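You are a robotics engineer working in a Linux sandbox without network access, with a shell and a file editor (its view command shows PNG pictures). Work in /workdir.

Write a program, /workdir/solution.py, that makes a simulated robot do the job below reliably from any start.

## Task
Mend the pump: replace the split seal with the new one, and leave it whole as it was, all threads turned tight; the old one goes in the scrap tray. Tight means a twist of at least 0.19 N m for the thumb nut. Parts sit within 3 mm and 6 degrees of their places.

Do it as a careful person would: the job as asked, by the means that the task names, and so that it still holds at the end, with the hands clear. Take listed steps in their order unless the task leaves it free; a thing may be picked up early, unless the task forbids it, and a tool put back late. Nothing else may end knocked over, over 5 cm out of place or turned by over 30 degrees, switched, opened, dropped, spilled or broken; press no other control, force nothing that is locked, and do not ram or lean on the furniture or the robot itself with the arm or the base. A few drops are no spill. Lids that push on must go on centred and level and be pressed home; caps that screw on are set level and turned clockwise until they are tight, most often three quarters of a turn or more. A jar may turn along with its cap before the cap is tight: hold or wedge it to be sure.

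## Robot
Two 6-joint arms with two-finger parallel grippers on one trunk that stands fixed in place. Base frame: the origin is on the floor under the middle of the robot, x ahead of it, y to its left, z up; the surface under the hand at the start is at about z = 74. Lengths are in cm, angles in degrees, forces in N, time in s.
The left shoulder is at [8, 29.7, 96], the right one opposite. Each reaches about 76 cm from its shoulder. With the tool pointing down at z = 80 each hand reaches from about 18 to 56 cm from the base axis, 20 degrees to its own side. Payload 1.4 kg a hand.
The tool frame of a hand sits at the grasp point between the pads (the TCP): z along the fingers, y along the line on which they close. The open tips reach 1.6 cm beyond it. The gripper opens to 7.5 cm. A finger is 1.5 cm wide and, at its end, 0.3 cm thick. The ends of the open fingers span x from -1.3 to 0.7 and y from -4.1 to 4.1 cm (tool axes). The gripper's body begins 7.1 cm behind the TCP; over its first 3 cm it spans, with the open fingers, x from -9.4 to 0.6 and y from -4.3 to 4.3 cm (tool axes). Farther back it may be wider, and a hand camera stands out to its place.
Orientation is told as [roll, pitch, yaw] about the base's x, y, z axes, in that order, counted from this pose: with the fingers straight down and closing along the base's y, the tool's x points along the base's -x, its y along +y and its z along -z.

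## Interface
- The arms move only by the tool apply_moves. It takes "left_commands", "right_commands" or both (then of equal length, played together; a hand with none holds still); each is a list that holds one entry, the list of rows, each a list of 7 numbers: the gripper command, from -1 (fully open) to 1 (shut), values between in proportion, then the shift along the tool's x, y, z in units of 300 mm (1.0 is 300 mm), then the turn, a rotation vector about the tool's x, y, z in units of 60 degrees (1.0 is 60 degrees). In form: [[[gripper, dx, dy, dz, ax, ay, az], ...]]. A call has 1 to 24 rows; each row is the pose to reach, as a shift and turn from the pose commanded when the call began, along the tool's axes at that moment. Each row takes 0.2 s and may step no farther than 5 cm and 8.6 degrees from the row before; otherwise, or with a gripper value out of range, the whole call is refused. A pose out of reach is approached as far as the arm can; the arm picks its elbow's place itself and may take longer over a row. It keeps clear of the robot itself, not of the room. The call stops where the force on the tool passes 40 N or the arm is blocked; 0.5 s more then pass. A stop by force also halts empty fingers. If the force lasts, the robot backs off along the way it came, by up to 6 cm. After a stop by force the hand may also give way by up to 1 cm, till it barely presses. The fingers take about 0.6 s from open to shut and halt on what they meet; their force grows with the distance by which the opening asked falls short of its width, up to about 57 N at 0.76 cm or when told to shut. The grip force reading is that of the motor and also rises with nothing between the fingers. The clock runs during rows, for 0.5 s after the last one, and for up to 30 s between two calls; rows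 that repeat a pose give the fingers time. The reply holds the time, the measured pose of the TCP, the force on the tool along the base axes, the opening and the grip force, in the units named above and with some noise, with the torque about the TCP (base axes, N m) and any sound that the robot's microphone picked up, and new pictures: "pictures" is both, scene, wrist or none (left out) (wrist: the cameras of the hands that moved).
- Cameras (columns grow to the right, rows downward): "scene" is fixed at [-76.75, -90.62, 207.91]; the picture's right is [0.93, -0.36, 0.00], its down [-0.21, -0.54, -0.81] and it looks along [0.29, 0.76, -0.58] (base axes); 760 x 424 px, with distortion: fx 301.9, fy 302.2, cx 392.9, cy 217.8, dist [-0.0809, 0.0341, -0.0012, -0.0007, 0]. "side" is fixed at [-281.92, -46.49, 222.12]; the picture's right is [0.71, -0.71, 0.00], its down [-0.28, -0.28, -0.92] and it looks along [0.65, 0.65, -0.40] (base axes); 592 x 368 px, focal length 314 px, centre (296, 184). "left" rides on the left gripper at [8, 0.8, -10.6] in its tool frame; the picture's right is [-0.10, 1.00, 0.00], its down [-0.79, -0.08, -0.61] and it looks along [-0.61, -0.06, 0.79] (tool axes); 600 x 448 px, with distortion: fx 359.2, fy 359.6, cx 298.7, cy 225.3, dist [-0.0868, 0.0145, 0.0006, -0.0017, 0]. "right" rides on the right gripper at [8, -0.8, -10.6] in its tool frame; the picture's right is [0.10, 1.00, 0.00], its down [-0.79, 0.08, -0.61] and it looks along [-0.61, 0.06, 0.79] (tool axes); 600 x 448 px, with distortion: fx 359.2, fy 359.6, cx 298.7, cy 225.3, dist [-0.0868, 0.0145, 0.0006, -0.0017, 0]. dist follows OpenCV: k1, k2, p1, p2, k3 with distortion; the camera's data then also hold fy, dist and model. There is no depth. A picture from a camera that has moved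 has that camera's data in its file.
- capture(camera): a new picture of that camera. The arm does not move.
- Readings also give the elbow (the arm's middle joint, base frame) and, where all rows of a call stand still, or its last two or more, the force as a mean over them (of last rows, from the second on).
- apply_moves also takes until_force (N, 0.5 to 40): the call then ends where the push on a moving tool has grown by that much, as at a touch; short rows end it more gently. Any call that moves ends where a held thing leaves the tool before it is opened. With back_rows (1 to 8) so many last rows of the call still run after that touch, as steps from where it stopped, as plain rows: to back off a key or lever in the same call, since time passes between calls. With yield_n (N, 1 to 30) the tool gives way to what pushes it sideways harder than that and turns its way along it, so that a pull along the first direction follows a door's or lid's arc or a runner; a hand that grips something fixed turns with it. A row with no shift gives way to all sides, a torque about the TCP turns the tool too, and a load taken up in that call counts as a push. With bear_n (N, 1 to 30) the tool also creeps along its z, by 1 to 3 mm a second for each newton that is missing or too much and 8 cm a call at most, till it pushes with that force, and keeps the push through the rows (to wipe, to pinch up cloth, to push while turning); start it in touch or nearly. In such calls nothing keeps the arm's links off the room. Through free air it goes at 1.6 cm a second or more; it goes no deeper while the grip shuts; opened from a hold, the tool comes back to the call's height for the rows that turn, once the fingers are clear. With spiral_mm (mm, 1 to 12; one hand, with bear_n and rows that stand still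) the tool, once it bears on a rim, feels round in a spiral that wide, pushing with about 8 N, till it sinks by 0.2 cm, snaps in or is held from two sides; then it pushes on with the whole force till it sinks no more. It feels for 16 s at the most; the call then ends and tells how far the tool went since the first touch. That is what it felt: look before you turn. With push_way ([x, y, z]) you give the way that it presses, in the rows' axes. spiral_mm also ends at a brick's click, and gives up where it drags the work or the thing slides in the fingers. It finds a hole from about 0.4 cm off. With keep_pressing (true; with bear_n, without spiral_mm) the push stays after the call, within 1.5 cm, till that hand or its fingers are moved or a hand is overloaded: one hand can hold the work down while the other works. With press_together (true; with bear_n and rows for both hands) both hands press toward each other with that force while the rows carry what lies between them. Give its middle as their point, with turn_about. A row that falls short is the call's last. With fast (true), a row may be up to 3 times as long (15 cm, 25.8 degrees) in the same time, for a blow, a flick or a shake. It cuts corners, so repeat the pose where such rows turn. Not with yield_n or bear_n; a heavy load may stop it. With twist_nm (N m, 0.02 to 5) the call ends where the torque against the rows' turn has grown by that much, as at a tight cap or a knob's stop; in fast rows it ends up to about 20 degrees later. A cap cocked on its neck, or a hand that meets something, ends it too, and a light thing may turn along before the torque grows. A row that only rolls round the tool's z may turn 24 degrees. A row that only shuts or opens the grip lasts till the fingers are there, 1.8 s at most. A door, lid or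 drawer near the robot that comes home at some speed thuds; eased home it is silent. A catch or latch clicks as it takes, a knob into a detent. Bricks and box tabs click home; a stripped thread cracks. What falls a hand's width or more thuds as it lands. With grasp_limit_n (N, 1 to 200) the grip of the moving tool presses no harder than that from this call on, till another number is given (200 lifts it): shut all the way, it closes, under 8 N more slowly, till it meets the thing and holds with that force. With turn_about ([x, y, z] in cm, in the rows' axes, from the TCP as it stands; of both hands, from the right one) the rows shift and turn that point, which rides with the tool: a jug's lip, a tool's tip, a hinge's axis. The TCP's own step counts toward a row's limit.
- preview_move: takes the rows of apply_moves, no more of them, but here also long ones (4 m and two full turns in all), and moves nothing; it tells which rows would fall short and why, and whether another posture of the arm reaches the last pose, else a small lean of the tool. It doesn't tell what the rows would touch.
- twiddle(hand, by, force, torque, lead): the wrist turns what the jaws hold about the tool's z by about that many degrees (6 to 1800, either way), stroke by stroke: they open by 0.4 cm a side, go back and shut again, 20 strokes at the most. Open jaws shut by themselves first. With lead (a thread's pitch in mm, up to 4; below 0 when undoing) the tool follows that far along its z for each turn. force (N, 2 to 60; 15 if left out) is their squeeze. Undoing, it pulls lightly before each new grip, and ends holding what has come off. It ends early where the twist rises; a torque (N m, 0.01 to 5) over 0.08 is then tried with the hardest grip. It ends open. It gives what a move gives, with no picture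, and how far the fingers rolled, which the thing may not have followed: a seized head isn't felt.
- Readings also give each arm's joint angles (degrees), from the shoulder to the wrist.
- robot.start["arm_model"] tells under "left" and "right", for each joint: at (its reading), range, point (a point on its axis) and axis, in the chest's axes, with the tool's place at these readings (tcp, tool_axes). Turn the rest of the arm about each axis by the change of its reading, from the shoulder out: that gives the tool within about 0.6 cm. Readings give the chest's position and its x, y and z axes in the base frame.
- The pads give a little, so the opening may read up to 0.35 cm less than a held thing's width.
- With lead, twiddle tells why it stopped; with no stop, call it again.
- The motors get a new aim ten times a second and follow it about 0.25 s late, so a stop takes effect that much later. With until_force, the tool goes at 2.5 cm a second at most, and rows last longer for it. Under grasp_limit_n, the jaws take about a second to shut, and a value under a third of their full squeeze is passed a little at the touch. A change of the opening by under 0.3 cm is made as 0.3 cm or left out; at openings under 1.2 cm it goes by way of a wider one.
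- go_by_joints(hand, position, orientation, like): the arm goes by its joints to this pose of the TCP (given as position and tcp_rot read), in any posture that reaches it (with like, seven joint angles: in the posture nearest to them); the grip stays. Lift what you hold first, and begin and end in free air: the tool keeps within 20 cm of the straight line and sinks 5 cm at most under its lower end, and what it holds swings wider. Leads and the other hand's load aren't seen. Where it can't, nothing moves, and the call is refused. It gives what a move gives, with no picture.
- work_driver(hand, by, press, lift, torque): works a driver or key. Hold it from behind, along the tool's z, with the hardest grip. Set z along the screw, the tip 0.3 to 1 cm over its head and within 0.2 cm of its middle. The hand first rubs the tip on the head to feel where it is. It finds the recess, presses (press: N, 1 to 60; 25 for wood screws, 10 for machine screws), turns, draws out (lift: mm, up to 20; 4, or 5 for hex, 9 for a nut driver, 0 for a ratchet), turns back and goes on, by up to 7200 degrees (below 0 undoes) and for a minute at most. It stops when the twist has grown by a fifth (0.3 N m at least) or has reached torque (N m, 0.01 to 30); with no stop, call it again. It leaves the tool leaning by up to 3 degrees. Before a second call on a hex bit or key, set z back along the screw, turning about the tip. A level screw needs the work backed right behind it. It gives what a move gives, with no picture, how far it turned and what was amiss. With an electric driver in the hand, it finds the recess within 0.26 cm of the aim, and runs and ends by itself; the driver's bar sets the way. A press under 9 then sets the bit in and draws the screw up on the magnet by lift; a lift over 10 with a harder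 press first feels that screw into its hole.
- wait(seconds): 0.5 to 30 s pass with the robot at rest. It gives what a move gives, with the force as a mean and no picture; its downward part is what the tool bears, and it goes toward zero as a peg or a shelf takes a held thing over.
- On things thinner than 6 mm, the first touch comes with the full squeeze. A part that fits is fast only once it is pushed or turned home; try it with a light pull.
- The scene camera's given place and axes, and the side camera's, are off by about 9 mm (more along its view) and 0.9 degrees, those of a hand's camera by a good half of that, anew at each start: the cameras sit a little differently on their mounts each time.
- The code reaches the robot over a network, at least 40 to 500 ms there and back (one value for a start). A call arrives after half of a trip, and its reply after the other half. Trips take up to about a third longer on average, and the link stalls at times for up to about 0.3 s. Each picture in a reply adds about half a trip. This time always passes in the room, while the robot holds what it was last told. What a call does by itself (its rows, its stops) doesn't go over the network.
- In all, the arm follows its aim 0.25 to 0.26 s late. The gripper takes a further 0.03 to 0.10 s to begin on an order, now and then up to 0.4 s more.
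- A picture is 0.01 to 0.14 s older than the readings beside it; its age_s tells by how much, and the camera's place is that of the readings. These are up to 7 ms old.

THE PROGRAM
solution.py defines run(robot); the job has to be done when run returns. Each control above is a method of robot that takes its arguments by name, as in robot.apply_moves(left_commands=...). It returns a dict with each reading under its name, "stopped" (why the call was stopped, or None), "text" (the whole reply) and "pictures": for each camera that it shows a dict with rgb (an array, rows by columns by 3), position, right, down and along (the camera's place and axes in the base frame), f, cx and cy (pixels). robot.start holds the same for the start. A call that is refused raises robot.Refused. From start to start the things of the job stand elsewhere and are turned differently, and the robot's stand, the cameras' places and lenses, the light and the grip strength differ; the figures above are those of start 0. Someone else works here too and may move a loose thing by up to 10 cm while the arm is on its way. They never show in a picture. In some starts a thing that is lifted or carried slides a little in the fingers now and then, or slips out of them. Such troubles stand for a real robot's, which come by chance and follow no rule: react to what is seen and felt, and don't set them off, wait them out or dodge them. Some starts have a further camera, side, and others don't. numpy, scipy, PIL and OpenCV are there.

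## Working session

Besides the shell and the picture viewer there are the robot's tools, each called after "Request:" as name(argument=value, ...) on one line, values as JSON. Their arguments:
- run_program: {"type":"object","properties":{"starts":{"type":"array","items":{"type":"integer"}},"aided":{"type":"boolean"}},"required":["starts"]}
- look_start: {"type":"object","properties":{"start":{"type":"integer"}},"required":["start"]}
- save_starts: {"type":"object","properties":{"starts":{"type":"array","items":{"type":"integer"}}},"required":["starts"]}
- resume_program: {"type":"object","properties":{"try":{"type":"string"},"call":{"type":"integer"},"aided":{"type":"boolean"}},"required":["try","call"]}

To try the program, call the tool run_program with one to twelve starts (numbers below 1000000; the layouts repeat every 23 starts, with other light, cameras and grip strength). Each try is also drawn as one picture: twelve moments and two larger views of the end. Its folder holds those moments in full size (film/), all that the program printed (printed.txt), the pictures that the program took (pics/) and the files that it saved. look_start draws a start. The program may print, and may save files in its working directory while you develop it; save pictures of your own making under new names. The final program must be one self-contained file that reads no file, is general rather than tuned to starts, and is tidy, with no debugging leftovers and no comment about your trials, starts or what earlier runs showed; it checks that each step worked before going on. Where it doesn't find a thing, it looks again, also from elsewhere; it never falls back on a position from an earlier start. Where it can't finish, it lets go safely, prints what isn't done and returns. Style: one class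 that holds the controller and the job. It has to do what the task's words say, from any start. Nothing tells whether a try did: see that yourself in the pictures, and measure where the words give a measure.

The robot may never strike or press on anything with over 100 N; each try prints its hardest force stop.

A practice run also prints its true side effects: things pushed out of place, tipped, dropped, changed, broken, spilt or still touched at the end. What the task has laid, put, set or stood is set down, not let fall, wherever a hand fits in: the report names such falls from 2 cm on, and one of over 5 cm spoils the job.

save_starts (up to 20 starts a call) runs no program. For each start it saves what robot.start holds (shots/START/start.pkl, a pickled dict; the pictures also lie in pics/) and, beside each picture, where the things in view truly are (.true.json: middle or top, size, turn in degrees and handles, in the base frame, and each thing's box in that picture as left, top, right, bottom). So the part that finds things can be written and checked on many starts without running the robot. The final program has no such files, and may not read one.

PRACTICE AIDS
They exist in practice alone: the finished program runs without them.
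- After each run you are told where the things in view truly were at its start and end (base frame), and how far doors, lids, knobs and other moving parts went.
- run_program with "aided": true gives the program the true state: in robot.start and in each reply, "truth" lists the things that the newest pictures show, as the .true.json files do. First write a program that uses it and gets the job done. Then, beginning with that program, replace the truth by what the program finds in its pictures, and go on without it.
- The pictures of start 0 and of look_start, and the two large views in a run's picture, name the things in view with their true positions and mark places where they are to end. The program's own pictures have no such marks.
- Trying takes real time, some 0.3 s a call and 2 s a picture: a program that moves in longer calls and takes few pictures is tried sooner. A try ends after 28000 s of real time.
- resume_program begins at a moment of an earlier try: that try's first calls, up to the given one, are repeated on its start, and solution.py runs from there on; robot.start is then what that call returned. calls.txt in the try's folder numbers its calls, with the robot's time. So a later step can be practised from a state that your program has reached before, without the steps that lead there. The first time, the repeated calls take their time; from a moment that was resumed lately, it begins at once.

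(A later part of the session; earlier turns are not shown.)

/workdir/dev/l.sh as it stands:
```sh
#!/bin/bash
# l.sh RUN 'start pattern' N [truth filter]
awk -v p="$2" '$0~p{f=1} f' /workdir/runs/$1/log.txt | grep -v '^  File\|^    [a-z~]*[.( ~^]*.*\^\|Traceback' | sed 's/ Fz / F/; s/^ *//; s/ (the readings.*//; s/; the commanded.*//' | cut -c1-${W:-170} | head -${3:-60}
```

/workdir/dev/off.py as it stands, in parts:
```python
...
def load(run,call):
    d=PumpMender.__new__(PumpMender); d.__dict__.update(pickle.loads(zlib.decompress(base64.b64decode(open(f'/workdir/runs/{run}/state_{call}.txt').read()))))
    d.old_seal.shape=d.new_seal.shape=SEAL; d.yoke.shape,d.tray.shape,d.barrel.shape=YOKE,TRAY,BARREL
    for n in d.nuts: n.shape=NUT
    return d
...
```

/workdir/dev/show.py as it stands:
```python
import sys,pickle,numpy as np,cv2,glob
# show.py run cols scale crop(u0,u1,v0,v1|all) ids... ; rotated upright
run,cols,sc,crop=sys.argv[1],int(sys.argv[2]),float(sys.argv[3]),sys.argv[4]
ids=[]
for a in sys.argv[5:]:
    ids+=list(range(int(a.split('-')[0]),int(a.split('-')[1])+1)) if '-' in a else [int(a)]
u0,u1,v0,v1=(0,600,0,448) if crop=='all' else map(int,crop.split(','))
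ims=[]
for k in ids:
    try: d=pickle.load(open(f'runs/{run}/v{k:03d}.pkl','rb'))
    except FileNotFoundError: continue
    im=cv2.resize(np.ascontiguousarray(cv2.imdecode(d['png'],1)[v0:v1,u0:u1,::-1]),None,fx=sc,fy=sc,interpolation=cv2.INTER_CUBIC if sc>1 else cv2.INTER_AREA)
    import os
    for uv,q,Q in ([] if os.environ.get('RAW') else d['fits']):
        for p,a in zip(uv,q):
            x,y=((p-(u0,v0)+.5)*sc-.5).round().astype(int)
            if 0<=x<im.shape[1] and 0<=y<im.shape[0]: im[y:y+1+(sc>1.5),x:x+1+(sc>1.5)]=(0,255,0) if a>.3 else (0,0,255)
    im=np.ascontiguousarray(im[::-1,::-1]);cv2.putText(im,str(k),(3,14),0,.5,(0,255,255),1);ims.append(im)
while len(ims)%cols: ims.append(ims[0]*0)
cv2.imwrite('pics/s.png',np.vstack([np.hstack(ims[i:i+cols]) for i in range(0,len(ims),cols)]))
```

```bash
cd /workdir; grep -n -E '^>>|^Setback' runs/063_start72/log.txt | cut -c1-130
```

```text
4:>> new seal: None -> board call 3 t 5.6 left
9:>> scrap tray: None -> board call 7 t 13.4 left
14:>> left nut: pump -> board call 13 t 27.0 left
29:>> left nut: hand -> board call 46 t 129.8 left
33:>> right nut: pump -> board call 53 t 142.4 left
52:>> right nut: hand -> board call 94 t 256.4 left
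56:>> yoke: pump -> board call 102 t 270.7 left
59:>> yoke: hand -> board call 112 t 285.3 left
63:>> cylinder: pump -> board call 119 t 296.6 left
66:>> cylinder: hand -> board call 129 t 314.4 left
70:>> old seal: pump -> board call 137 t 326.2 left
97:Setback: the old seal does not come off.
100:>> old seal: loose -> board call 209 t 444.6 left
114:>> old seal: hand -> board call 249 t 510.3 left
118:>> new seal: board -> pump call 256 t 522.3 left
126:Setback: the new seal slipped out of the fingers.
129:>> new seal: None -> pump call 276 t 552.3 left
134:>> new seal: board -> pump call 282 t 564.1 left
143:>> new seal: hand -> pump call 297 t 589.4 left
148:>> new seal: board -> pump call 304 t 600.2 left
156:>> new seal: hand -> pump call 313 t 613.4 left
180:>> new seal: loose -> pump call 339 t 642.1 left
201:Setback: stopped in row 5 (left hand): the force on the tool passed its limit at 40 N (the readings are from after the stop); 
204:>> new seal: loose -> pump call 391 t 714.4 left
227:>> cylinder: board -> pump call 445 t 789.8 left
235:>> cylinder: hand -> pump call 454 t 803.7 left
262:>> yoke: board -> pump call 485 t 847.1 left
270:>> yoke: hand -> pump call 494 t 860.9 left
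287:>> right nut: board -> pump call 515 t 886.2 left
295:>> right nut: hand -> pump call 524 t 899.4 left
306:>> right nut: loose -> pump call 535 t 915.3 left
323:>> left nut: board -> pump call 566 t 1002.8 left
331:>> left nut: hand -> pump call 575 t 1017.2 left
342:>> left nut: loose -> pump call 586 t 1033.2 left
420:>> old seal: board -> tray call 701 t 1270.2 left
430:>> old seal: hand -> tray call 713 t 1292.0 right
```

```bash
cd /workdir; W=150 dev/l.sh 063_start72 '>> old seal: pump' 160 | grep -v tips
```

```text
>> old seal: pump -> board call 137 t 326.2 left
old seal -0.03 -0.01 3.19 -0.05 -0.36 0 0.65 F1.2 w 7.0 v61 r0.51/502
rock 0.16 -0.59 4.87 F-4.8 w 5.08 v63 r0.42/465
rock -0.1 -0.87 5.15 F-2.2 w 5.08 v63 r0.42/465
rock 0.09 -0.62 5.36 F-3.2 w 5.08 v63 r0.42/465
rock -0.07 -0.87 5.65 F-5.0 w 5.08 v63 r0.42/465
old seal -0.01 -0.04 4.12 1.19 -1.19 0 0.68 F-0.3 w 6.96 v64 r0.45/326
rock -0.07 -0.63 4.75 F-4.3 w 5.11 v65 r0.43/329
rock -0.03 -0.84 4.92 F-3.5 w 5.11 v65 r0.43/329
[call 162 stopped: stopped in row 5 (left hand): the held thing left the tool
rock 0.53 -1.29 6.36 F1.0 w 4.44 v65 r0.43/329
left on pump 0.49 F-0.9 w 4.44 v66 r0.56/314
old seal -0.04 -0.01 3.17 -3.11 0.13 0 0.1 F1.6 w 6.96 v67 r0.52/319
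on pump old seal 0.29 -0.24 4.48 15.23 26.73 -1.97 0.57 105 F1.6 w 6.96 v67 r0.52/319
[call 174 stopped: stopped in row 5 (left hand): the held thing left the tool
left on pump 0.5 F-2.0 w 4.13 v70 r0.51/356
old seal 0 -0.01 4.5 -10.2 1.59 0.13 0.29 F0.9 w 7.03 v71 r0.50/298
on pump old seal 0.78 -0.01 4.49 -1.56 30.35 -0.38 0.7 133 F0.9 w 7.03 v71 r0.50/298
[call 187 stopped: stopped in row 4 (left hand): the held thing left the tool
left on pump 0.58 F-1.7 w 4.34 v74 r0.57/340
old seal -0.01 0 4.47 -11.5 1.87 0.15 0.28 F0.7 w 7.03 v75 r0.56/318
on pump old seal 0.4 -0.01 4.43 -4.01 29.44 -0.97 0.71 119 F0.7 w 7.03 v75 r0.56/318
[call 198 stopped: stopped in row 5 (left hand): the held thing left the tool
[call 199 stopped: stopped in row 2 (left hand): the held thing left the tool
[call 200 stopped: stopped in row 2 (left hand): the held thing left the tool
[call 202 stopped: stopped in row 3 (left hand): the held thing left the tool
left on pump 0.6 F-1.8 w 4.41 v78 r0.57/385
Setback: the old seal does not come off.
truth new 8.9,-4.1,0.5; cylin -5.7,13.1,3.2; pisto -5.6,13.1,6 t1; yoke 3.8,17.2,0.5 y-90; nut -6,26.9,0.8; nut -6,21,0.8; split 0.5,0,4.9 t28; block 
truth new 8.9,-4.1,0.5; cylin -5.7,13.1,3.2; pisto -5.6,13.1,6 t1; yoke 3.8,17.2,0.5 y-90; nut -6,26.9,0.8; nut -6,21,0.8; split 0.5,0,4.9 t28; block 
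>> old seal: loose -> board call 209 t 444.6 left
old seal 0 -0.03 4.02 -0.46 -1.07 0 0.29 F0.2 w 7.0 v82 r0.55/336
on pump old seal 0.23 -0.07 4.39 -0.24 28.49 -0.08 0.64 116 F0.2 w 7.0 v82 r0.55/336
left on pump 0.61 F0.3 w 4.3 v85 r0.49/383
old seal 0.09 -0.06 4.21 2.43 -1.09 0 0.24 F1.2 w 7.0 v86 r0.54/328
on pump old seal 0.44 -0.25 4.39 0.07 30.75 0.02 0.77 112 F1.2 w 7.0 v86 r0.54/328
[call 232 stopped: stopped in row 5 (left hand): the held thing left the tool
left on pump 0.5 F-1.3 w 4.27 v89 r0.51/364
old seal -0.05 0.02 4.07 0.64 0.15 0 0.28 F1.4 w 6.96 v90 r0.54/294
on pump old seal 0.8 -0.31 4.34 5.34 28.77 1.37 0.75 115 F1.4 w 6.96 v90 r0.54/294
[call 244 stopped: stopped in row 4 (left hand): the held thing left the tool
left on pump 0 F-1.6 w 4.13 v93 r0.43/327
held 1.03 -0.13 9.37 -19.33 28.42 -87.72 0.48 F-1.6 w 4.13 v94 r0.54/281
truth new 8.9,-4.1,0.5; cylin -5.7,13.1,3.2; pisto -5.6,13.1,6 t1; yoke 3.8,17.2,0.5 y-90; nut -6,26.9,0.8; nut -6,21,0.8; split 1.6,0,16.7 t29; block
>> old seal: hand -> board call 249 t 510.3 left
held -7.05 -7.62 2.64 -15.88 -1.34 7.36 0.51 F0.1 w 4.13 v95 r0.51/409
locate old seal -7.15 -7.61 -0.01 -0.09 0.12 7.5 0.78 144 F-1.9 w 6.72 v96 r0.50/540
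truth new 8.9,-4.1,0.5; cylin -5.7,13.1,3.2; pisto -5.6,13.1,6 t1; yoke 3.8,17.2,0.5 y-90; nut -6,26.9,0.8; nut -6,21,0.8; split -7.2,-7.7,0.5; block 
>> new seal: board -> pump call 256 t 522.3 left
locate new seal 8.92 -4.09 0.16 0.35 0.18 0 0.85 144 F0.7 w 7.31 v97 r0.47/186
locate new seal 8.97 -4.41 -0.1 0.22 0.1 0 0.84 144 F0.6 w 7.31 v98 r0.46/166
pick 0.23 -0.26 -1.88 F0.6 w 7.31 v98 r0.46/166
locate new seal 8.94 -4.66 -0.07 0.21 -0.12 0 0.83 144 F0.9 w 7.31 v99 X0.36/128
pick -0.16 0 -0.42 F0.9 w 7.31 v99 X0.36/128
locate new seal 8.95 -4.68 -0.09 0.14 -0.08 0 0.84 142 F2.5 w 7.31 v100 X0.40/147
pick 0.14 0.02 0 F2.5 w 7.31 v100 X0.40/147
Setback: the new seal slipped out of the fingers.
truth new 9,-4.2,0.5; cylin -5.7,13.1,3.2; pisto -5.6,13.1,6 t1; yoke 3.8,17.2,0.5 y-90; nut -6,26.9,0.8; nut -6,21,0.8; split -7.2,-7.7,0.5; block 0,
truth new 9,-4.2,0.5; cylin -5.7,13.1,3.2; pisto -5.6,13.1,6 t1; yoke 3.8,17.2,0.5 y-90; nut -6,26.9,0.8; nut -6,21,0.8; split -7.2,-7.7,0.5; block 0,
>> new seal: None -> pump call 276 t 552.3 left
on pump new seal 0.08 -0.03 3.99 0.51 -0.5 0 0 76 F-1.9 w 7.49 v104 r0.57/356
spot new seal 9.1 -4.35 -0.14 0.06 0.19 0 0.88 146 F-1.9 w 7.49 v104 r0.57/356
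locate new seal 9 -4.57 -0.28 0.15 0.04 0.01 0.88 145 F-1.8 w 7.49 v106 r0.54/603
truth new 9,-4.2,0.5; cylin -5.7,13.1,3.2; pisto -5.6,13.1,6 t1; yoke 3.8,17.2,0.5 y-90; nut -6,26.9,0.8; nut -6,21,0.8; split -7.2,-7.7,0.5; block 0,
>> new seal: board -> pump call 282 t 564.1 left
locate new seal 9.06 -4.35 -0.04 0.15 0.07 0 0.85 132 F1.9 w 7.49 v107 r0.42/165
locate new seal 9.07 -4.26 -0.02 0.21 0.09 0 0.87 113 F0.3 w 7.49 v108 r0.46/173
pick 0.22 0.02 -1.21 F0.3 w 7.49 v108 r0.46/173
locate new seal 9.04 -4.22 -0.1 0.05 -0.09 0 0.67 62 F3.0 w 7.49 v109 X0.45/143
pick 0.13 0.01 -0.07 F3.0 w 7.49 v109 X0.45/143
v110 reg False q 0.38 n 160 step [-0.04  0.02 -0.09  0.05  0.12 -0.1 ]
held 9.05 -4.31 2.51 0.48 0.44 -21.13 0.88 F-1.6 w 4.69 v110 X0.38/160
truth new 9,-4.2,2.9; cylin -5.7,13.1,3.2; pisto -5.6,13.1,6 t1; yoke 3.8,17.2,0.5 y-90; nut -6,26.9,0.8; nut -6,21,0.8; split -7.2,-7.7,0.5; block 0,
>> new seal: hand -> pump call 297 t 589.4 left
sits 30.15 0.29 0 1.38 F-1.6 w 4.69 v110 X0.38/160
held -1.17 -13.75 2.99 0.77 0.46 -4.57 0.89 F0.4 w 4.69 v111 r0.48/274
locate new seal -1.08 -13.88 -0.03 -0.05 0.16 -4.56 0.87 142 F-1.1 w 6.68 v112 r0.46/280
truth new -1.1,-13.9,0.5; cylin -5.7,13.1,3.2; pisto -5.6,13.1,6 t1; yoke 3.8,17.2,0.5 y-90; nut -6,26.9,0.8; nut -6,21,0.8; split -7.2,-7.7,0.5; bloc
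>> new seal: board -> pump call 304 t 600.2 left
locate new seal -1.04 -13.92 -0.1 0.29 0.19 -4.56 0.85 145 F0.8 w 7.28 v113 X0.54/120
locate new seal -1.02 -13.93 -0.12 0.29 0.14 -4.56 0.85 143 F1.6 w 7.28 v114 X0.51/117
pick -0.19 0.18 -1.73 F1.6 w 7.28 v114 X0.51/117
locate new seal -1.13 -14.06 -0.08 0.33 0.15 -4.56 0.84 142 F5.4 w 7.28 v115 X0.47/124
pick -0.06 0.03 -0.02 F5.4 w 7.28 v115 X0.47/124
held -0.98 -14.12 2.24 0.37 -0.1 -65.16 0.88 F-0.4 w 4.83 v116 X0.54/119
truth new -0.9,-13.9,2.8 t1; cylin -5.7,13.1,3.2; pisto -5.6,13.1,6 t1; yoke 3.8,17.2,0.5 y-90; nut -6,26.9,0.8; nut -6,21,0.8; split -7.2,-7.7,0.5; b
>> new seal: hand -> pump call 313 t 613.4 left
sits 20.06 0.4 -0.01 0.98 F-0.4 w 4.83 v116 X0.54/119
held 0.23 -0.08 15.91 0.14 -0.67 -89.81 0.87 F1.8 w 4.83 v117 r0.57/325
sits 20.29 0.41 -0.01 0.97 F1.8 w 4.83 v117 r0.57/325
held -0.22 -0.05 8.98 -0.38 0.16 -90.04 0.72 F1.0 w 4.83 v118 r0.58/329
sits 20.22 0.43 -0.01 0.95 F1.0 w 4.83 v118 r0.58/329
held -0.02 0.23 5.82 0.47 0.69 -90.04 0.73 F2.2 w 4.83 v119 r0.48/285
line 0.24 -0.39 0 0.82 F2.2 w 4.83 v119 r0.48/285
held 0.02 -0.19 5.95 -0.16 0.05 -90.32 0.71 F-1.4 w 4.83 v120 r0.52/287
line 0.23 0 0 0.95 F-1.4 w 4.83 v120 r0.52/287
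held 0.3 -0.06 6 0.77 0.26 -90.48 0.7 F-0.9 w 4.83 v121 r0.52/295
line -0.03 -0.14 0 1 F-0.9 w 4.83 v121 r0.52/295
held 0.42 -0.3 6.02 0.04 -0.73 -90.3 0.76 F-0.1 w 4.83 v122 r0.49/297
line -0.15 0.1 0 1.02 F-0.1 w 4.83 v122 r0.49/297
held 0.16 -0.04 5.97 0.13 0.5 -90.37 0.71 F0.3 w 4.83 v123 r0.50/297
line 0.1 -0.15 0 0.97 F0.3 w 4.83 v123 r0.50/297
held 0.22 -0.21 5.97 -0.15 -0.1 -90.42 0.69 F-0.4 w 4.83 v124 r0.52/299
line 0.04 0.02 0 0.97 F-0.4 w 4.83 v124 r0.52/299
held -0.01 -0.01 5.04 -0.13 0.94 -90.39 0.67 F0.4 w 4.83 v125 r0.51/283
held -0.03 -0.01 5.01 -0.16 0.99 -90.39 0.69 F1.2 w 4.83 v126 r0.53/283
held -0.07 0.04 4.88 -0.14 1.05 -90.43 0.67 F1.8 w 4.83 v127 r0.53/292
held -0.06 0.06 4.85 0.01 1.05 -90.33 0.67 F3.3 w 4.83 v128 r0.53/292
new seal -0.04 -0.06 4.94 0.49 -0.54 0 0.77 F-0.9 w 6.23 v129 r0.49/303
truth new -0.1,0,5.3 t1; cylin -5.7,13.1,3.2; pisto -5.6,13.1,6 t1; yoke 3.8,17.2,0.5 y-90; nut -6,26.9,0.8; nut -6,21,0.8; split -7.2,-7.7,0.5; block
>> new seal: loose -> pump call 339 t 642.1 left
new seal -0.05 0.01 4.96 0.65 0.32 -0.03 0.74 F-1.8 w 4.23 v131 r0.52/351
new seal -0.07 0.06 4.62 -4.96 0.27 0 0.72 F-1.5 w 4.23 v133 r0.51/357
new seal -0.08 0.06 4.53 -5.81 0.19 0 0.74 F-2.3 w 3.95 v135 r0.47/333
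new seal -0.05 0.08 4.39 -3.49 -0.13 0 0.7 F-1.9 w 3.95 v137 r0.47/325
new seal -0.05 0.05 4.28 -2.15 -0.22 0 0.68 F-1.6 w 3.95 v139 r0.48/340
new seal -0.04 -0.09 3.93 -12.18 0.15 0.01 0.7 F0.0 w 3.95 v141 r0.53/346
[call 386 stopped: stopped in row 5 (left hand): the force on the tool passed its limit at 40 N
Setback: stopped in row 5 (left hand): the force on the tool passed its limit at 40 N
truth new -0.1,0.1,3.7; cylin -5.7,13.1,3.2; pisto -5.6,13.1,6 t1; yoke 3.8,17.2,0.5 y-90; nut -6,26.9,0.8; nut -6,21,0.8; split -7.2,-7.7,0.5; block 
truth new -0.1,0.1,3.7; cylin -5.7,13.1,3.2; pisto -5.6,13.1,6 t1; yoke 3.8,17.2,0.5 y-90; nut -6,26.9,0.8; nut -6,21,0.8; split -7.2,-7.7,0.5; block 
>> new seal: loose -> pump call 391 t 714.4 left
new seal -0.06 0.05 3.22 0.4 -0.23 0 0.66 F-1.1 w 3.85 v148 r0.49/320
new seal -0.07 -0.01 3.25 1.36 -0.56 0 0.69 F-2.1 w 4.13 v150 r0.45/349
new seal -0.05 0.02 3.19 -0.1 -0.58 0 0.7 F-1.7 w 4.13 v152 r0.48/353
new seal -0.07 0.01 3.22 0.65 -0.33 0 0.74 F-1.2 w 4.13 v154 r0.45/356
new seal -0.06 0.02 3.2 -0.59 -0.57 0 0.68 F-2.1 w 4.13 v156 r0.44/356
new seal -0.06 0.03 3.21 -0.07 -0.35 0 0.66 F-1.4 w 4.13 v158 r0.45/342
new seal -0.06 0.02 3.2 -0.54 -0.64 0 0.7 F-2.0 w 4.13 v160 r0.46/354
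truth new -0.1,0.1,3.7; cylin -5.7,13.1,3.2; pisto -5.6,13.1,6 t1; yoke 3.8,17.2,0.5 y-90; nut -6,26.9,0.8; nut -6,21,0.8; split -7.2,-7.7,0.5; block 
>> cylinder: board -> pump call 445 t 789.8 left
locate cylinder -5.49 13.1 -0.03 -0.02 0.18 0.01 0.61 258 F0.7 w 3.33 v161 r0.55/769
locate cylinder -5.49 13.09 -0.04 -0.02 0.34 0.02 0.61 268 F1.1 w 3.33 v162 r0.55/745
```

```bash
cd /workdir; python3 dev/show.py 063_start72 3 0.65 all 99 100 101 108 109 110; cat dev/off.py; python3 - <<'E'
import pickle,numpy as np
np.set_printoptions(precision=2,suppress=True,linewidth=200)
s,L=pickle.load(open('/workdir/runs/063_start72/log.pkl','rb'))
for i in list(range(262,274))+list(range(286,298)):
    k,kw,r=L[i]
    rows=kw.get('left_commands',[[[None]]])[0]
    print(i+1,k,len(rows),rows[-1][0] and round((1-rows[-1][0])*3.75,2),r['left_position'],r['left_tcp_rot'],r['left_gripper_width'],r['left_gripper_force'],r['left_contact_force'],(r.get('stopped') or '')[:40])
E
```

```text
import sys,pickle,glob,base64,zlib,types,time
exec(''.join(open(f'/workdir/dev/{n}.py').read() for n in ('p1_geom','p2_ctl','p3_job')))
np.set_printoptions(precision=2,suppress=True,linewidth=200)
def load(run,call):
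    d=PumpMender.__new__(PumpMender); d.__dict__.update(pickle.loads(zlib.decompress(base64.b64decode(open(f'/workdir/runs/{run}/state_{call}.txt').read()))))
    d.old_seal.shape=d.new_seal.shape=SEAL; d.yoke.shape,d.tray.shape,d.barrel.shape=YOKE,TRAY,BARREL
    for n in d.nuts: n.shape=NUT
    return d
def view_of(run,k):
    d=pickle.load(open(f'/workdir/runs/{run}/v{k:03d}.pkl','rb'))
    rgb=cv2.imdecode(d['png'],1)
    v=make_view(dict(rgb=rgb,f=d['focal'][0],fy=d['focal'][1],cx=d['centre'][0],cy=d['centre'][1],dist=d['dist']))
    v.pose=d['pose']; v.meta=d['meta']; mask_hand(v,v.meta['mount'],v.meta['width']); return v
def crop(v,p,half=28,sc=4,fit=None):
    u=project(v,carry(inv(v.pose),p))
    im=cv2.resize(np.ascontiguousarray(cv2.getRectSubPix(v.rgb,(2*half,2*half),tuple(map(float,u)))[:,:,::-1]),None,fx=sc,fy=sc,interpolation=cv2.INTER_CUBIC)
    if fit is not None:
        E=seen_edges(NUT,carry(inv(fit.pose),v.pose[:3,3])); uv,n=project_edges(v,inv(v.pose)@fit.pose,E); q=match_edges(v,uv,n,1.)[2]
        for a,b in zip(((uv-u+half)*sc).astype(int),q): cv2.circle(im,tuple(map(int,a)),1,(0,255,0) if b>.3 else (0,0,255),-1)
    return im[::-1,::-1]
263 apply_moves 2 7.3 [52.59, -4.88, 77.19] [-0.7, -22.5, -19.2] 7.31 0.9 [1.5, -0.9, 2.5] Traceback (most recent call last):
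  File "<stdin>", line 7, in <module>
KeyError: 'left_position'
```

View /workdir/pics/s.png

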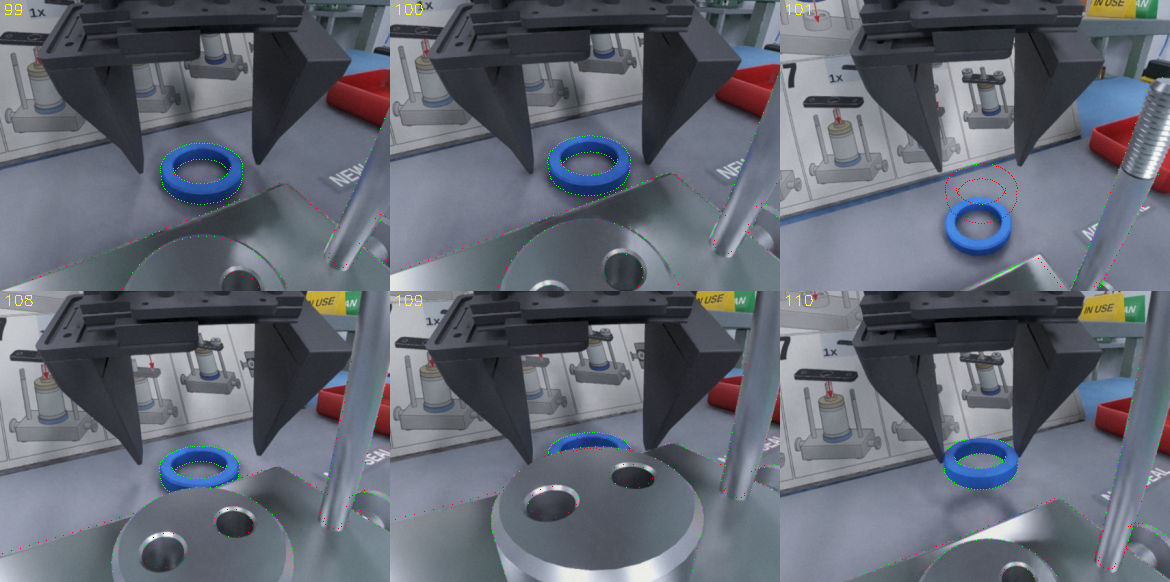

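```bash
cd /workdir; cat > dev/calls.py <<'E'
import pickle,sys,numpy as np
s,L=pickle.load(open(f'/workdir/runs/{sys.argv[1]}/log.pkl','rb'))
off=int(sys.argv[3]) if len(sys.argv)>3 else 0
for rng in sys.argv[2].split(','):
  a,b=map(int,rng.split('-'))
  for i in range(a-1-off,b-off):
    k,kw,r=L[i]
    if k!='apply_moves': print(i+1+off,k); continue
    h='left' if 'left_commands' in kw else 'right'; rows=kw[h+'_commands'][0]
    print(i+1+off,len(rows),round((1-rows[-1][0])*3.75,2),r[h+'_position'],r[h+'_tcp_rot'],'w',r[h+'_gripper_width'],r[h+'_gripper_force'],r[h+'_contact_force'],(r.get('stopped') or '')[:60])
E
python3 dev/calls.py 063_start72 263-274,287-297
cat > /tmp/gr.py <<'E'
import pickle,glob,re
for f in sorted(glob.glob('/workdir/runs/*/log.pkl')):
    run=f.split('/')[-2]
    if int(run[:3]) not in (52,55,61,63): continue
    s,L=pickle.load(open(f,'rb')); out=[]
    for i,(k,kw,r) in enumerate(L):
        if k=='apply_moves' and kw.get('grasp_limit_n')==30:
            h='left' if 'left_commands' in kw else 'right'; rows=kw[h+'_commands'][0]
            if abs((1-rows[-1][0])*3.75-4.85)<.01:
                nk,nkw,nr=L[i+1]; op=(1-nkw[h+'_commands'][0][-1][0])*3.75
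                out.append('%.2f/%.0f'%(r[h+'_gripper_width'],r[h+'_gripper_force'])+(' =>%.2f/%.0f |'%(nr[h+'_gripper_width'],nr[h+'_gripper_force']) if op<5 else ''))
    n=open(f.replace('.pkl','.txt')).read().count('new seal slipped')
    print(run,'SLIP'*n,' '.join(out))
E
python3 /tmp/gr.py
```

```text
263 2 7.3 [52.59, -4.88, 77.19] [-0.7, -22.5, -19.2] w 7.31 0.9 [1.5, -0.9, 2.5] 
264 capture
265 7 4.85 [52.88, -5.08, 78.33] [-0.7, -23.4, -19.3] w 4.69 0.0 [-1.8, 0.8, 1.5] 
266 2 6.0 [52.65, -5.06, 78.64] [-0.7, -23.1, -19.5] w 5.98 0.1 [-2.7, 1.7, 0.0] 
267 7 4.85 [52.53, -4.99, 78.65] [-0.6, -22.8, -19.5] w 4.72 0.1 [1.2, -0.9, -0.8] 
268 2 6.0 [52.44, -4.92, 78.87] [-0.7, -22.6, -19.5] w 6.05 0.1 [-4.4, 2.8, 0.8] 
269 7 4.85 [52.36, -4.86, 79.22] [-0.6, -22.5, -19.5] w 4.87 0.1 [-1.0, 1.8, 0.5] 
270 4 4.85 [52.54, -4.89, 83.39] [-1.3, -24.4, -19.2] w 4.87 0.1 [-0.2, 0.2, 0.4] 
271 capture
272 2 6.07 [52.23, -4.69, 83.55] [-1.0, -23.7, -19.3] w 6.09 0.0 [-4.4, 3.0, 0.5] 
273 3 6.07 [51.97, -4.35, 86.93] [-1.6, -24.9, -19.1] w 6.09 0.1 [2.5, -1.8, -0.6] 
274 capture
287 3 7.3 [52.57, -3.77, 77.12] [-0.9, -32.4, -19.5] w 7.49 0.0 [-2.8, 0.7, 3.0] 
288 capture
289 7 4.85 [52.59, -3.79, 77.21] [-0.9, -32.4, -19.5] w 4.65 0.0 [-1.4, 0.6, -0.4] 
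290 2 6.0 [52.59, -3.76, 77.26] [-0.8, -32.3, -19.5] w 5.98 0.2 [-3.3, 2.5, 0.2] 
291 7 4.85 [52.65, -3.85, 77.48] [-0.8, -32.4, -19.5] w 4.69 1.4 [-1.5, 0.7, -0.3] 
292 2 6.0 [52.61, -3.84, 77.47] [-0.8, -32.3, -19.5] w 5.98 0.1 [-2.4, 1.7, -0.8] 
293 7 4.85 [52.7, -3.91, 77.62] [-0.8, -32.5, -19.6] w 4.72 0.9 [0.3, 0.6, 0.2] 
294 2 6.0 [52.72, -3.87, 77.62] [-0.8, -32.5, -19.5] w 6.02 0.1 [-1.5, 1.2, -0.1] 
295 7 4.85 [52.74, -3.86, 77.62] [-0.8, -32.5, -19.5] w 4.69 1.1 [-0.9, 1.3, -0.3] 
296 4 4.85 [52.65, -3.89, 80.07] [-0.7, -32.2, -19.5] w 4.69 1.1 [-3.4, 2.6, -1.6] 
297 capture
052_start24  4.83/1 =>4.83/1 | 4.67/1 4.90/1 =>4.90/0 |
052_start26  4.86/1 =>4.86/0 | 4.75/1 4.86/0 =>4.86/0 |
052_start27  4.84/0 =>4.84/1 | 4.84/1 =>4.84/1 | 4.72/1 4.76/1 4.76/1 4.70/1 =>4.70/1 |
052_start28  4.69/1 4.82/1 =>4.82/1 | 4.79/1 =>4.79/1 |
052_start29  4.88/1 =>4.88/1 | 4.71/1 4.74/1 4.77/1 4.69/1 =>4.69/1 |
052_start32  
052_start33  4.90/1 =>4.90/1 | 4.69/1 4.73/1 4.76/1 4.79/1 =>4.79/1 | 4.73/1 4.76/1 4.79/1 =>4.79/1 |
052_start35  4.85/1 =>4.85/1 | 4.74/1 4.67/1 4.69/1 4.73/1 =>4.73/1 |
052_start37  4.86/1 =>4.86/0 | 4.72/1 4.86/0 =>4.86/1 |
052_start38  3.95/2 4.83/1 =>4.83/1 | 4.83/1 =>4.83/1 |
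055_start24  4.86/1 =>4.86/1 | 4.74/2 4.67/1 4.67/1 4.74/1 =>4.74/1 |
055_start32  4.88/0 =>4.88/1 | 4.88/1 =>4.88/1 | 4.74/1 4.77/1 4.70/2 4.70/1 =>4.70/2 |
055_start36  4.72/2 4.75/1 4.83/1 =>4.83/1 | 4.77/0 4.84/2 =>4.83/1 |
055_start39  
055_start40  4.41/21 4.83/1 =>4.83/1 | 4.77/1 4.87/1 =>4.87/1 |
055_start41  4.69/1 4.82/0 =>4.82/0 | 4.69/1 4.79/1 =>4.79/1 | 4.69/1 4.88/1 =>4.88/1 |
055_start42  4.88/1 =>4.88/1 | 4.89/1 =>4.89/1 | 4.71/0 4.73/2 4.75/1 4.78/1 =>4.78/0 |
055_start46  4.84/1 =>4.84/1 |
055_start47  4.90/1 =>4.90/1 | 4.72/1 4.76/1 4.68/1 4.83/0 =>4.86/1 |
055_start48 SLIP 4.86/0 =>4.86/0 | 4.87/0 =>4.87/1 | 4.87/1 =>4.87/1 | 4.73/1 4.76/1 4.69/2 4.73/1 =>4.73/1 |
055_start49  4.84/1 =>4.84/0 | 4.72/1 4.76/1 4.80/1 =>4.80/1 |
055_start53 SLIPSLIP 4.90/1 =>4.90/0 | 4.82/0 =>4.82/1 | 4.72/1 4.74/0 4.77/1 4.82/0 =>4.82/0 | 4.74/1 4.77/1 4.88/1 =>4.88/1 | 4.72/1 4.77/1 4.88/1 =>4.88/0 |
061_start54  4.66/1 4.88/0 =>4.88/1 | 4.88/0 =>4.88/0 |
061_start55  4.88/1 =>4.88/0 | 4.88/1 =>4.88/0 |
061_start56  4.89/1 =>4.89/1 | 4.62/2 4.75/1 4.88/0 =>4.88/1 |
061_start57  4.66/2 4.70/1 4.73/2 4.78/1 =>4.78/1 | 4.87/0 =>4.87/1 |
061_start58  4.86/1 =>4.86/0 |
061_start59  4.85/1 =>4.85/1 |
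061_start60  4.84/1 =>4.84/1 |
061_start61  4.86/1 =>4.86/1 |
061_start62  4.80/1 =>4.80/1 |
061_start63  4.84/0 =>4.84/1 |
061_start64  4.79/1 =>4.79/1 |
061_start65  4.87/1 =>4.87/1 | 4.84/0 =>4.84/1 |
063_start72 SLIP 4.69/0 4.72/0 4.87/0 =>4.87/0 | 4.65/0 4.69/1 4.72/1 4.69/1 =>4.69/1 | 4.83/1 =>4.83/1 |
```

```bash
cd /workdir; python3 dev/calls.py 063_start72 244-263; python3 - <<'E'
import pickle,numpy as np
np.set_printoptions(precision=2,suppress=True,linewidth=200)
s,L=pickle.load(open('/workdir/runs/063_start72/log.pkl','rb'))
for i in range(255,274):
    k,kw,r=L[i]
    if k=='apply_moves': print(i+1,np.array(r['left_joint angles'])[[0,1,3,4,5,6]],np.array(kw['left_commands'][0][-1][1:])*(30,30,30,60,60,60))
E
```

```text
244 5 4.3 [44.88, 0.05, 82.62] [-3.2, -26.5, -87.8] w 4.13 3.4 [-0.3, 0.5, 0.6] stopped in row 4 (left hand): the held thing left the tool; 
245 3 4.3 [44.61, 0.25, 82.06] [-4.3, -25.8, -87.3] w 4.13 2.8 [-2.7, 1.8, 0.8] 
246 7 4.3 [45.39, 0.24, 85.71] [-3.3, -25.4, -87.7] w 4.13 2.2 [-0.2, -0.6, -1.6] 
247 capture
248 capture
249 5 4.3 [45.56, 0.42, 92.61] [-2.6, -25.1, -87.9] w 4.13 2.6 [-5.1, 1.9, -0.7] 
250 19 4.3 [36.63, -7.61, 79.23] [9.5, -31.1, 5.8] w 4.13 2.5 [0.9, -3.9, 0.1] 
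251 capture
252 3 4.3 [36.6, -7.9, 78.18] [9.0, -31.7, 6.4] w 4.13 2.4 [0.1, -0.3, 1.7] 
253 4 4.3 [36.46, -7.81, 77.34] [9.4, -31.3, 5.9] w 4.13 2.1 [-1.9, 2.9, 3.7] 
254 5 6.7 [36.47, -7.58, 77.74] [10.2, -31.2, 5.5] w 6.72 0.1 [0.0, 0.5, -1.0] 
255 3 6.7 [36.67, -7.53, 82.0] [10.1, -31.4, 5.4] w 6.72 0.1 [-1.0, 0.1, -1.9] 
256 capture
257 12 7.3 [52.11, -2.87, 80.66] [-0.1, -21.7, -19.0] w 7.31 0.1 [0.0, -0.1, 0.7] 
258 capture
259 3 7.3 [52.51, -4.31, 79.05] [-0.7, -22.3, -19.4] w 7.31 0.1 [-4.0, 2.5, 0.6] 
260 capture
261 3 7.3 [52.87, -4.84, 77.64] [-0.5, -23.2, -19.3] w 7.31 0.1 [-3.5, 2.4, 0.9] 
262 capture
263 2 7.3 [52.59, -4.88, 77.19] [-0.7, -22.5, -19.2] w 7.31 0.9 [1.5, -0.9, 2.5] 
257 [36.1 69.9 34.9 54.4 96.1 15.9] [-11.34   1.23  11.72  20.73   8.89  23.22]
259 [36.9 76.7 25.1 56.7 95.9 16.3] [-0.13 -1.26  1.35  0.87 -0.41 -0.15]
261 [37.2 79.4 22.8 55.4 96.4 16.6] [ 0.04 -0.33  1.68 -0.91 -1.22  0.12]
263 [37.3 80.2 22.2 56.  96.1 16.8] [ 0.47 -0.22 -0.11  0.69  1.36  0.08]
265 [37.4 80.4 19.4 57.6 96.4 16.7] [-0.69 -0.01 -0.77 -0.12 -1.2  -0.01]
266 [37.5 79.5 20.4 57.9 96.3 16.6] [-0.23  0.01 -0.59 -0.22 -0.02  0.21]
267 [37.5 79.1 21.1 57.8 96.3 16.7] [-0.43 -0.18 -0.7   0.34 -0.59  0.08]
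268 [37.5 78.4 21.9 57.8 96.2 16.6] [ 0.12  0.03 -0.06 -0.1   0.29 -0.  ]
269 [37.5 78.2 21.6 58.5 96.2 16.7] [ 0.01  0.03 -0.25  0.1   0.21 -0.  ]
270 [37.4 74.9 19.1 62.3 96.1 16.6] [-1.79 -0.03 -3.95  0.83 -1.87  0.12]
272 [37.4 74.5 19.5 63.1 96.2 16.6] [ 0.43  0.14  0.12 -0.61  0.93 -0.27]
273 [37.3 69.2 22.7 63.9 96.1 16.6] [-1.47  0.08 -4.22  1.02 -1.7   0.12]
```

```bash
cd /workdir; cat > /tmp/el.py <<'E'
import pickle,glob,numpy as np
R=[]
for f in sorted(glob.glob('/workdir/runs/*/log.pkl')):
    run=f.split('/')[-2]
    if int(run[:3]) not in (52,55,61,63): continue
    s,L=pickle.load(open(f,'rb')); last=None
    for i,(k,kw,r) in enumerate(L):
        if k!='apply_moves': continue
        h='left' if 'left_commands' in kw else 'right'
        if kw.get('grasp_limit_n') in (30,40) and len(kw[h+'_commands'][0])==7 and r[h+'_position'][2]<79:
            R.append((last[h+'_joint angles'][3],r[h+'_position'][2]-last[h+'_position'][2]))
        last=r
R=np.array(R)
for a,b in ((0,25),(25,30),(30,35),(35,40),(40,50),(50,70),(70,140)):
    m=(R[:,0]>=a)&(R[:,0]<b)
    if m.any(): print(a,b,m.sum(),R[m,1].mean().round(2),R[m,1].std().round(2),R[m,1].max().round(2))
E
python3 /tmp/el.py; cat dev/x_nut.py; cat dev/ed.py; ls runs/063_start72/state_* | tr '\n' ' '
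```

```text
0 25 3 0.31 0.59 1.14
25 30 1 -0.11 0.0 -0.11
30 35 2 0.37 0.25 0.62
35 40 3 0.09 0.02 0.11
40 50 10 0.2 0.24 0.73
50 70 36 0.1 0.08 0.3
70 140 191 0.04 0.05 0.36
def _plan(self):
    nut = [n for n in self.nuts if n.place is None][0]
    def right():
        for _ in range(15):
            if nut.place == 'loose': return
            self.advance(nut, 'pump')
    def junk():
        for p in globals().get('JUNK', []):
            print('junk', p); self.examine(nut, np.array([*p, ground(np.array(p))])); nut.place = None
    return [('junk', junk), ('right the nut', right)]
Dev.plan = _plan
def run(robot):
    out = sys.stdout; sys.stdout = open('log.txt', 'w')
    d = Dev(robot)
    try:
        d.mend()
    except Exception:
        print(traceback.format_exc()); print(traceback.format_exc()[-600:], file=out)
    finally:
        d.true(); d.flush(True); sys.stdout.close(); sys.stdout = out
        print(' | '.join(l.strip()[:70] for l in open('log.txt') if l.startswith(('Setback', 'Not done', 'The pump')))[-500:])
def edit(path, *pairs):
    s = open(path).read()
    for a, b in pairs:
        assert s.count(a) == 1, (path, s.count(a), a)
        s = s.replace(a, b)
    open(path, 'w').write(s)
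def replace_def(path, name, text):
    import re
    s = open(path).read()
    m = re.search(r'^( *)def %s\(.*?(?=\n\n\1(def |# ---)|\n\n\n|\Z)' % name, s, re.S | re.M)
    assert m, name
    s = s[:m.start()] + text.strip('\n') + s[m.end():]
    open(path, 'w').write(s)
P1, P2, P3, P9 = ('/workdir/dev/%s.py' % n for n in ('p1_geom', 'p2_ctl', 'p3_job', 'p9_dev'))
runs/063_start72/state_102.txt runs/063_start72/state_112.txt runs/063_start72/state_119.txt runs/063_start72/state_129.txt runs/063_start72/state_13.txt runs/063_start72/state_137.txt runs/063_start72/state_209.txt runs/063_start72/state_249.txt runs/063_start72/state_256.txt runs/063_start72/state_276.txt runs/063_start72/state_282.txt runs/063_start72/state_297.txt runs/063_start72/state_3.txt runs/063_start72/state_304.txt runs/063_start72/state_313.txt runs/063_start72/state_339.txt runs/063_start72/state_391.txt runs/063_start72/state_445.txt runs/063_start72/state_454.txt runs/063_start72/state_46.txt runs/063_start72/state_485.txt runs/063_start72/state_494.txt runs/063_start72/state_515.txt runs/063_start72/state_524.txt runs/063_start72/state_53.txt runs/063_start72/state_535.txt runs/063_start72/state_566.txt runs/063_start72/state_575.txt runs/063_start72/state_586.txt runs/063_start72/state_611.txt runs/063_start72/state_646.txt runs/063_start72/state_679.txt runs/063_start72/state_688.txt runs/063_start72/state_7.txt runs/063_start72/state_701.txt runs/063_start72/state_713.txt runs/063_start72/state_94.txt 
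```

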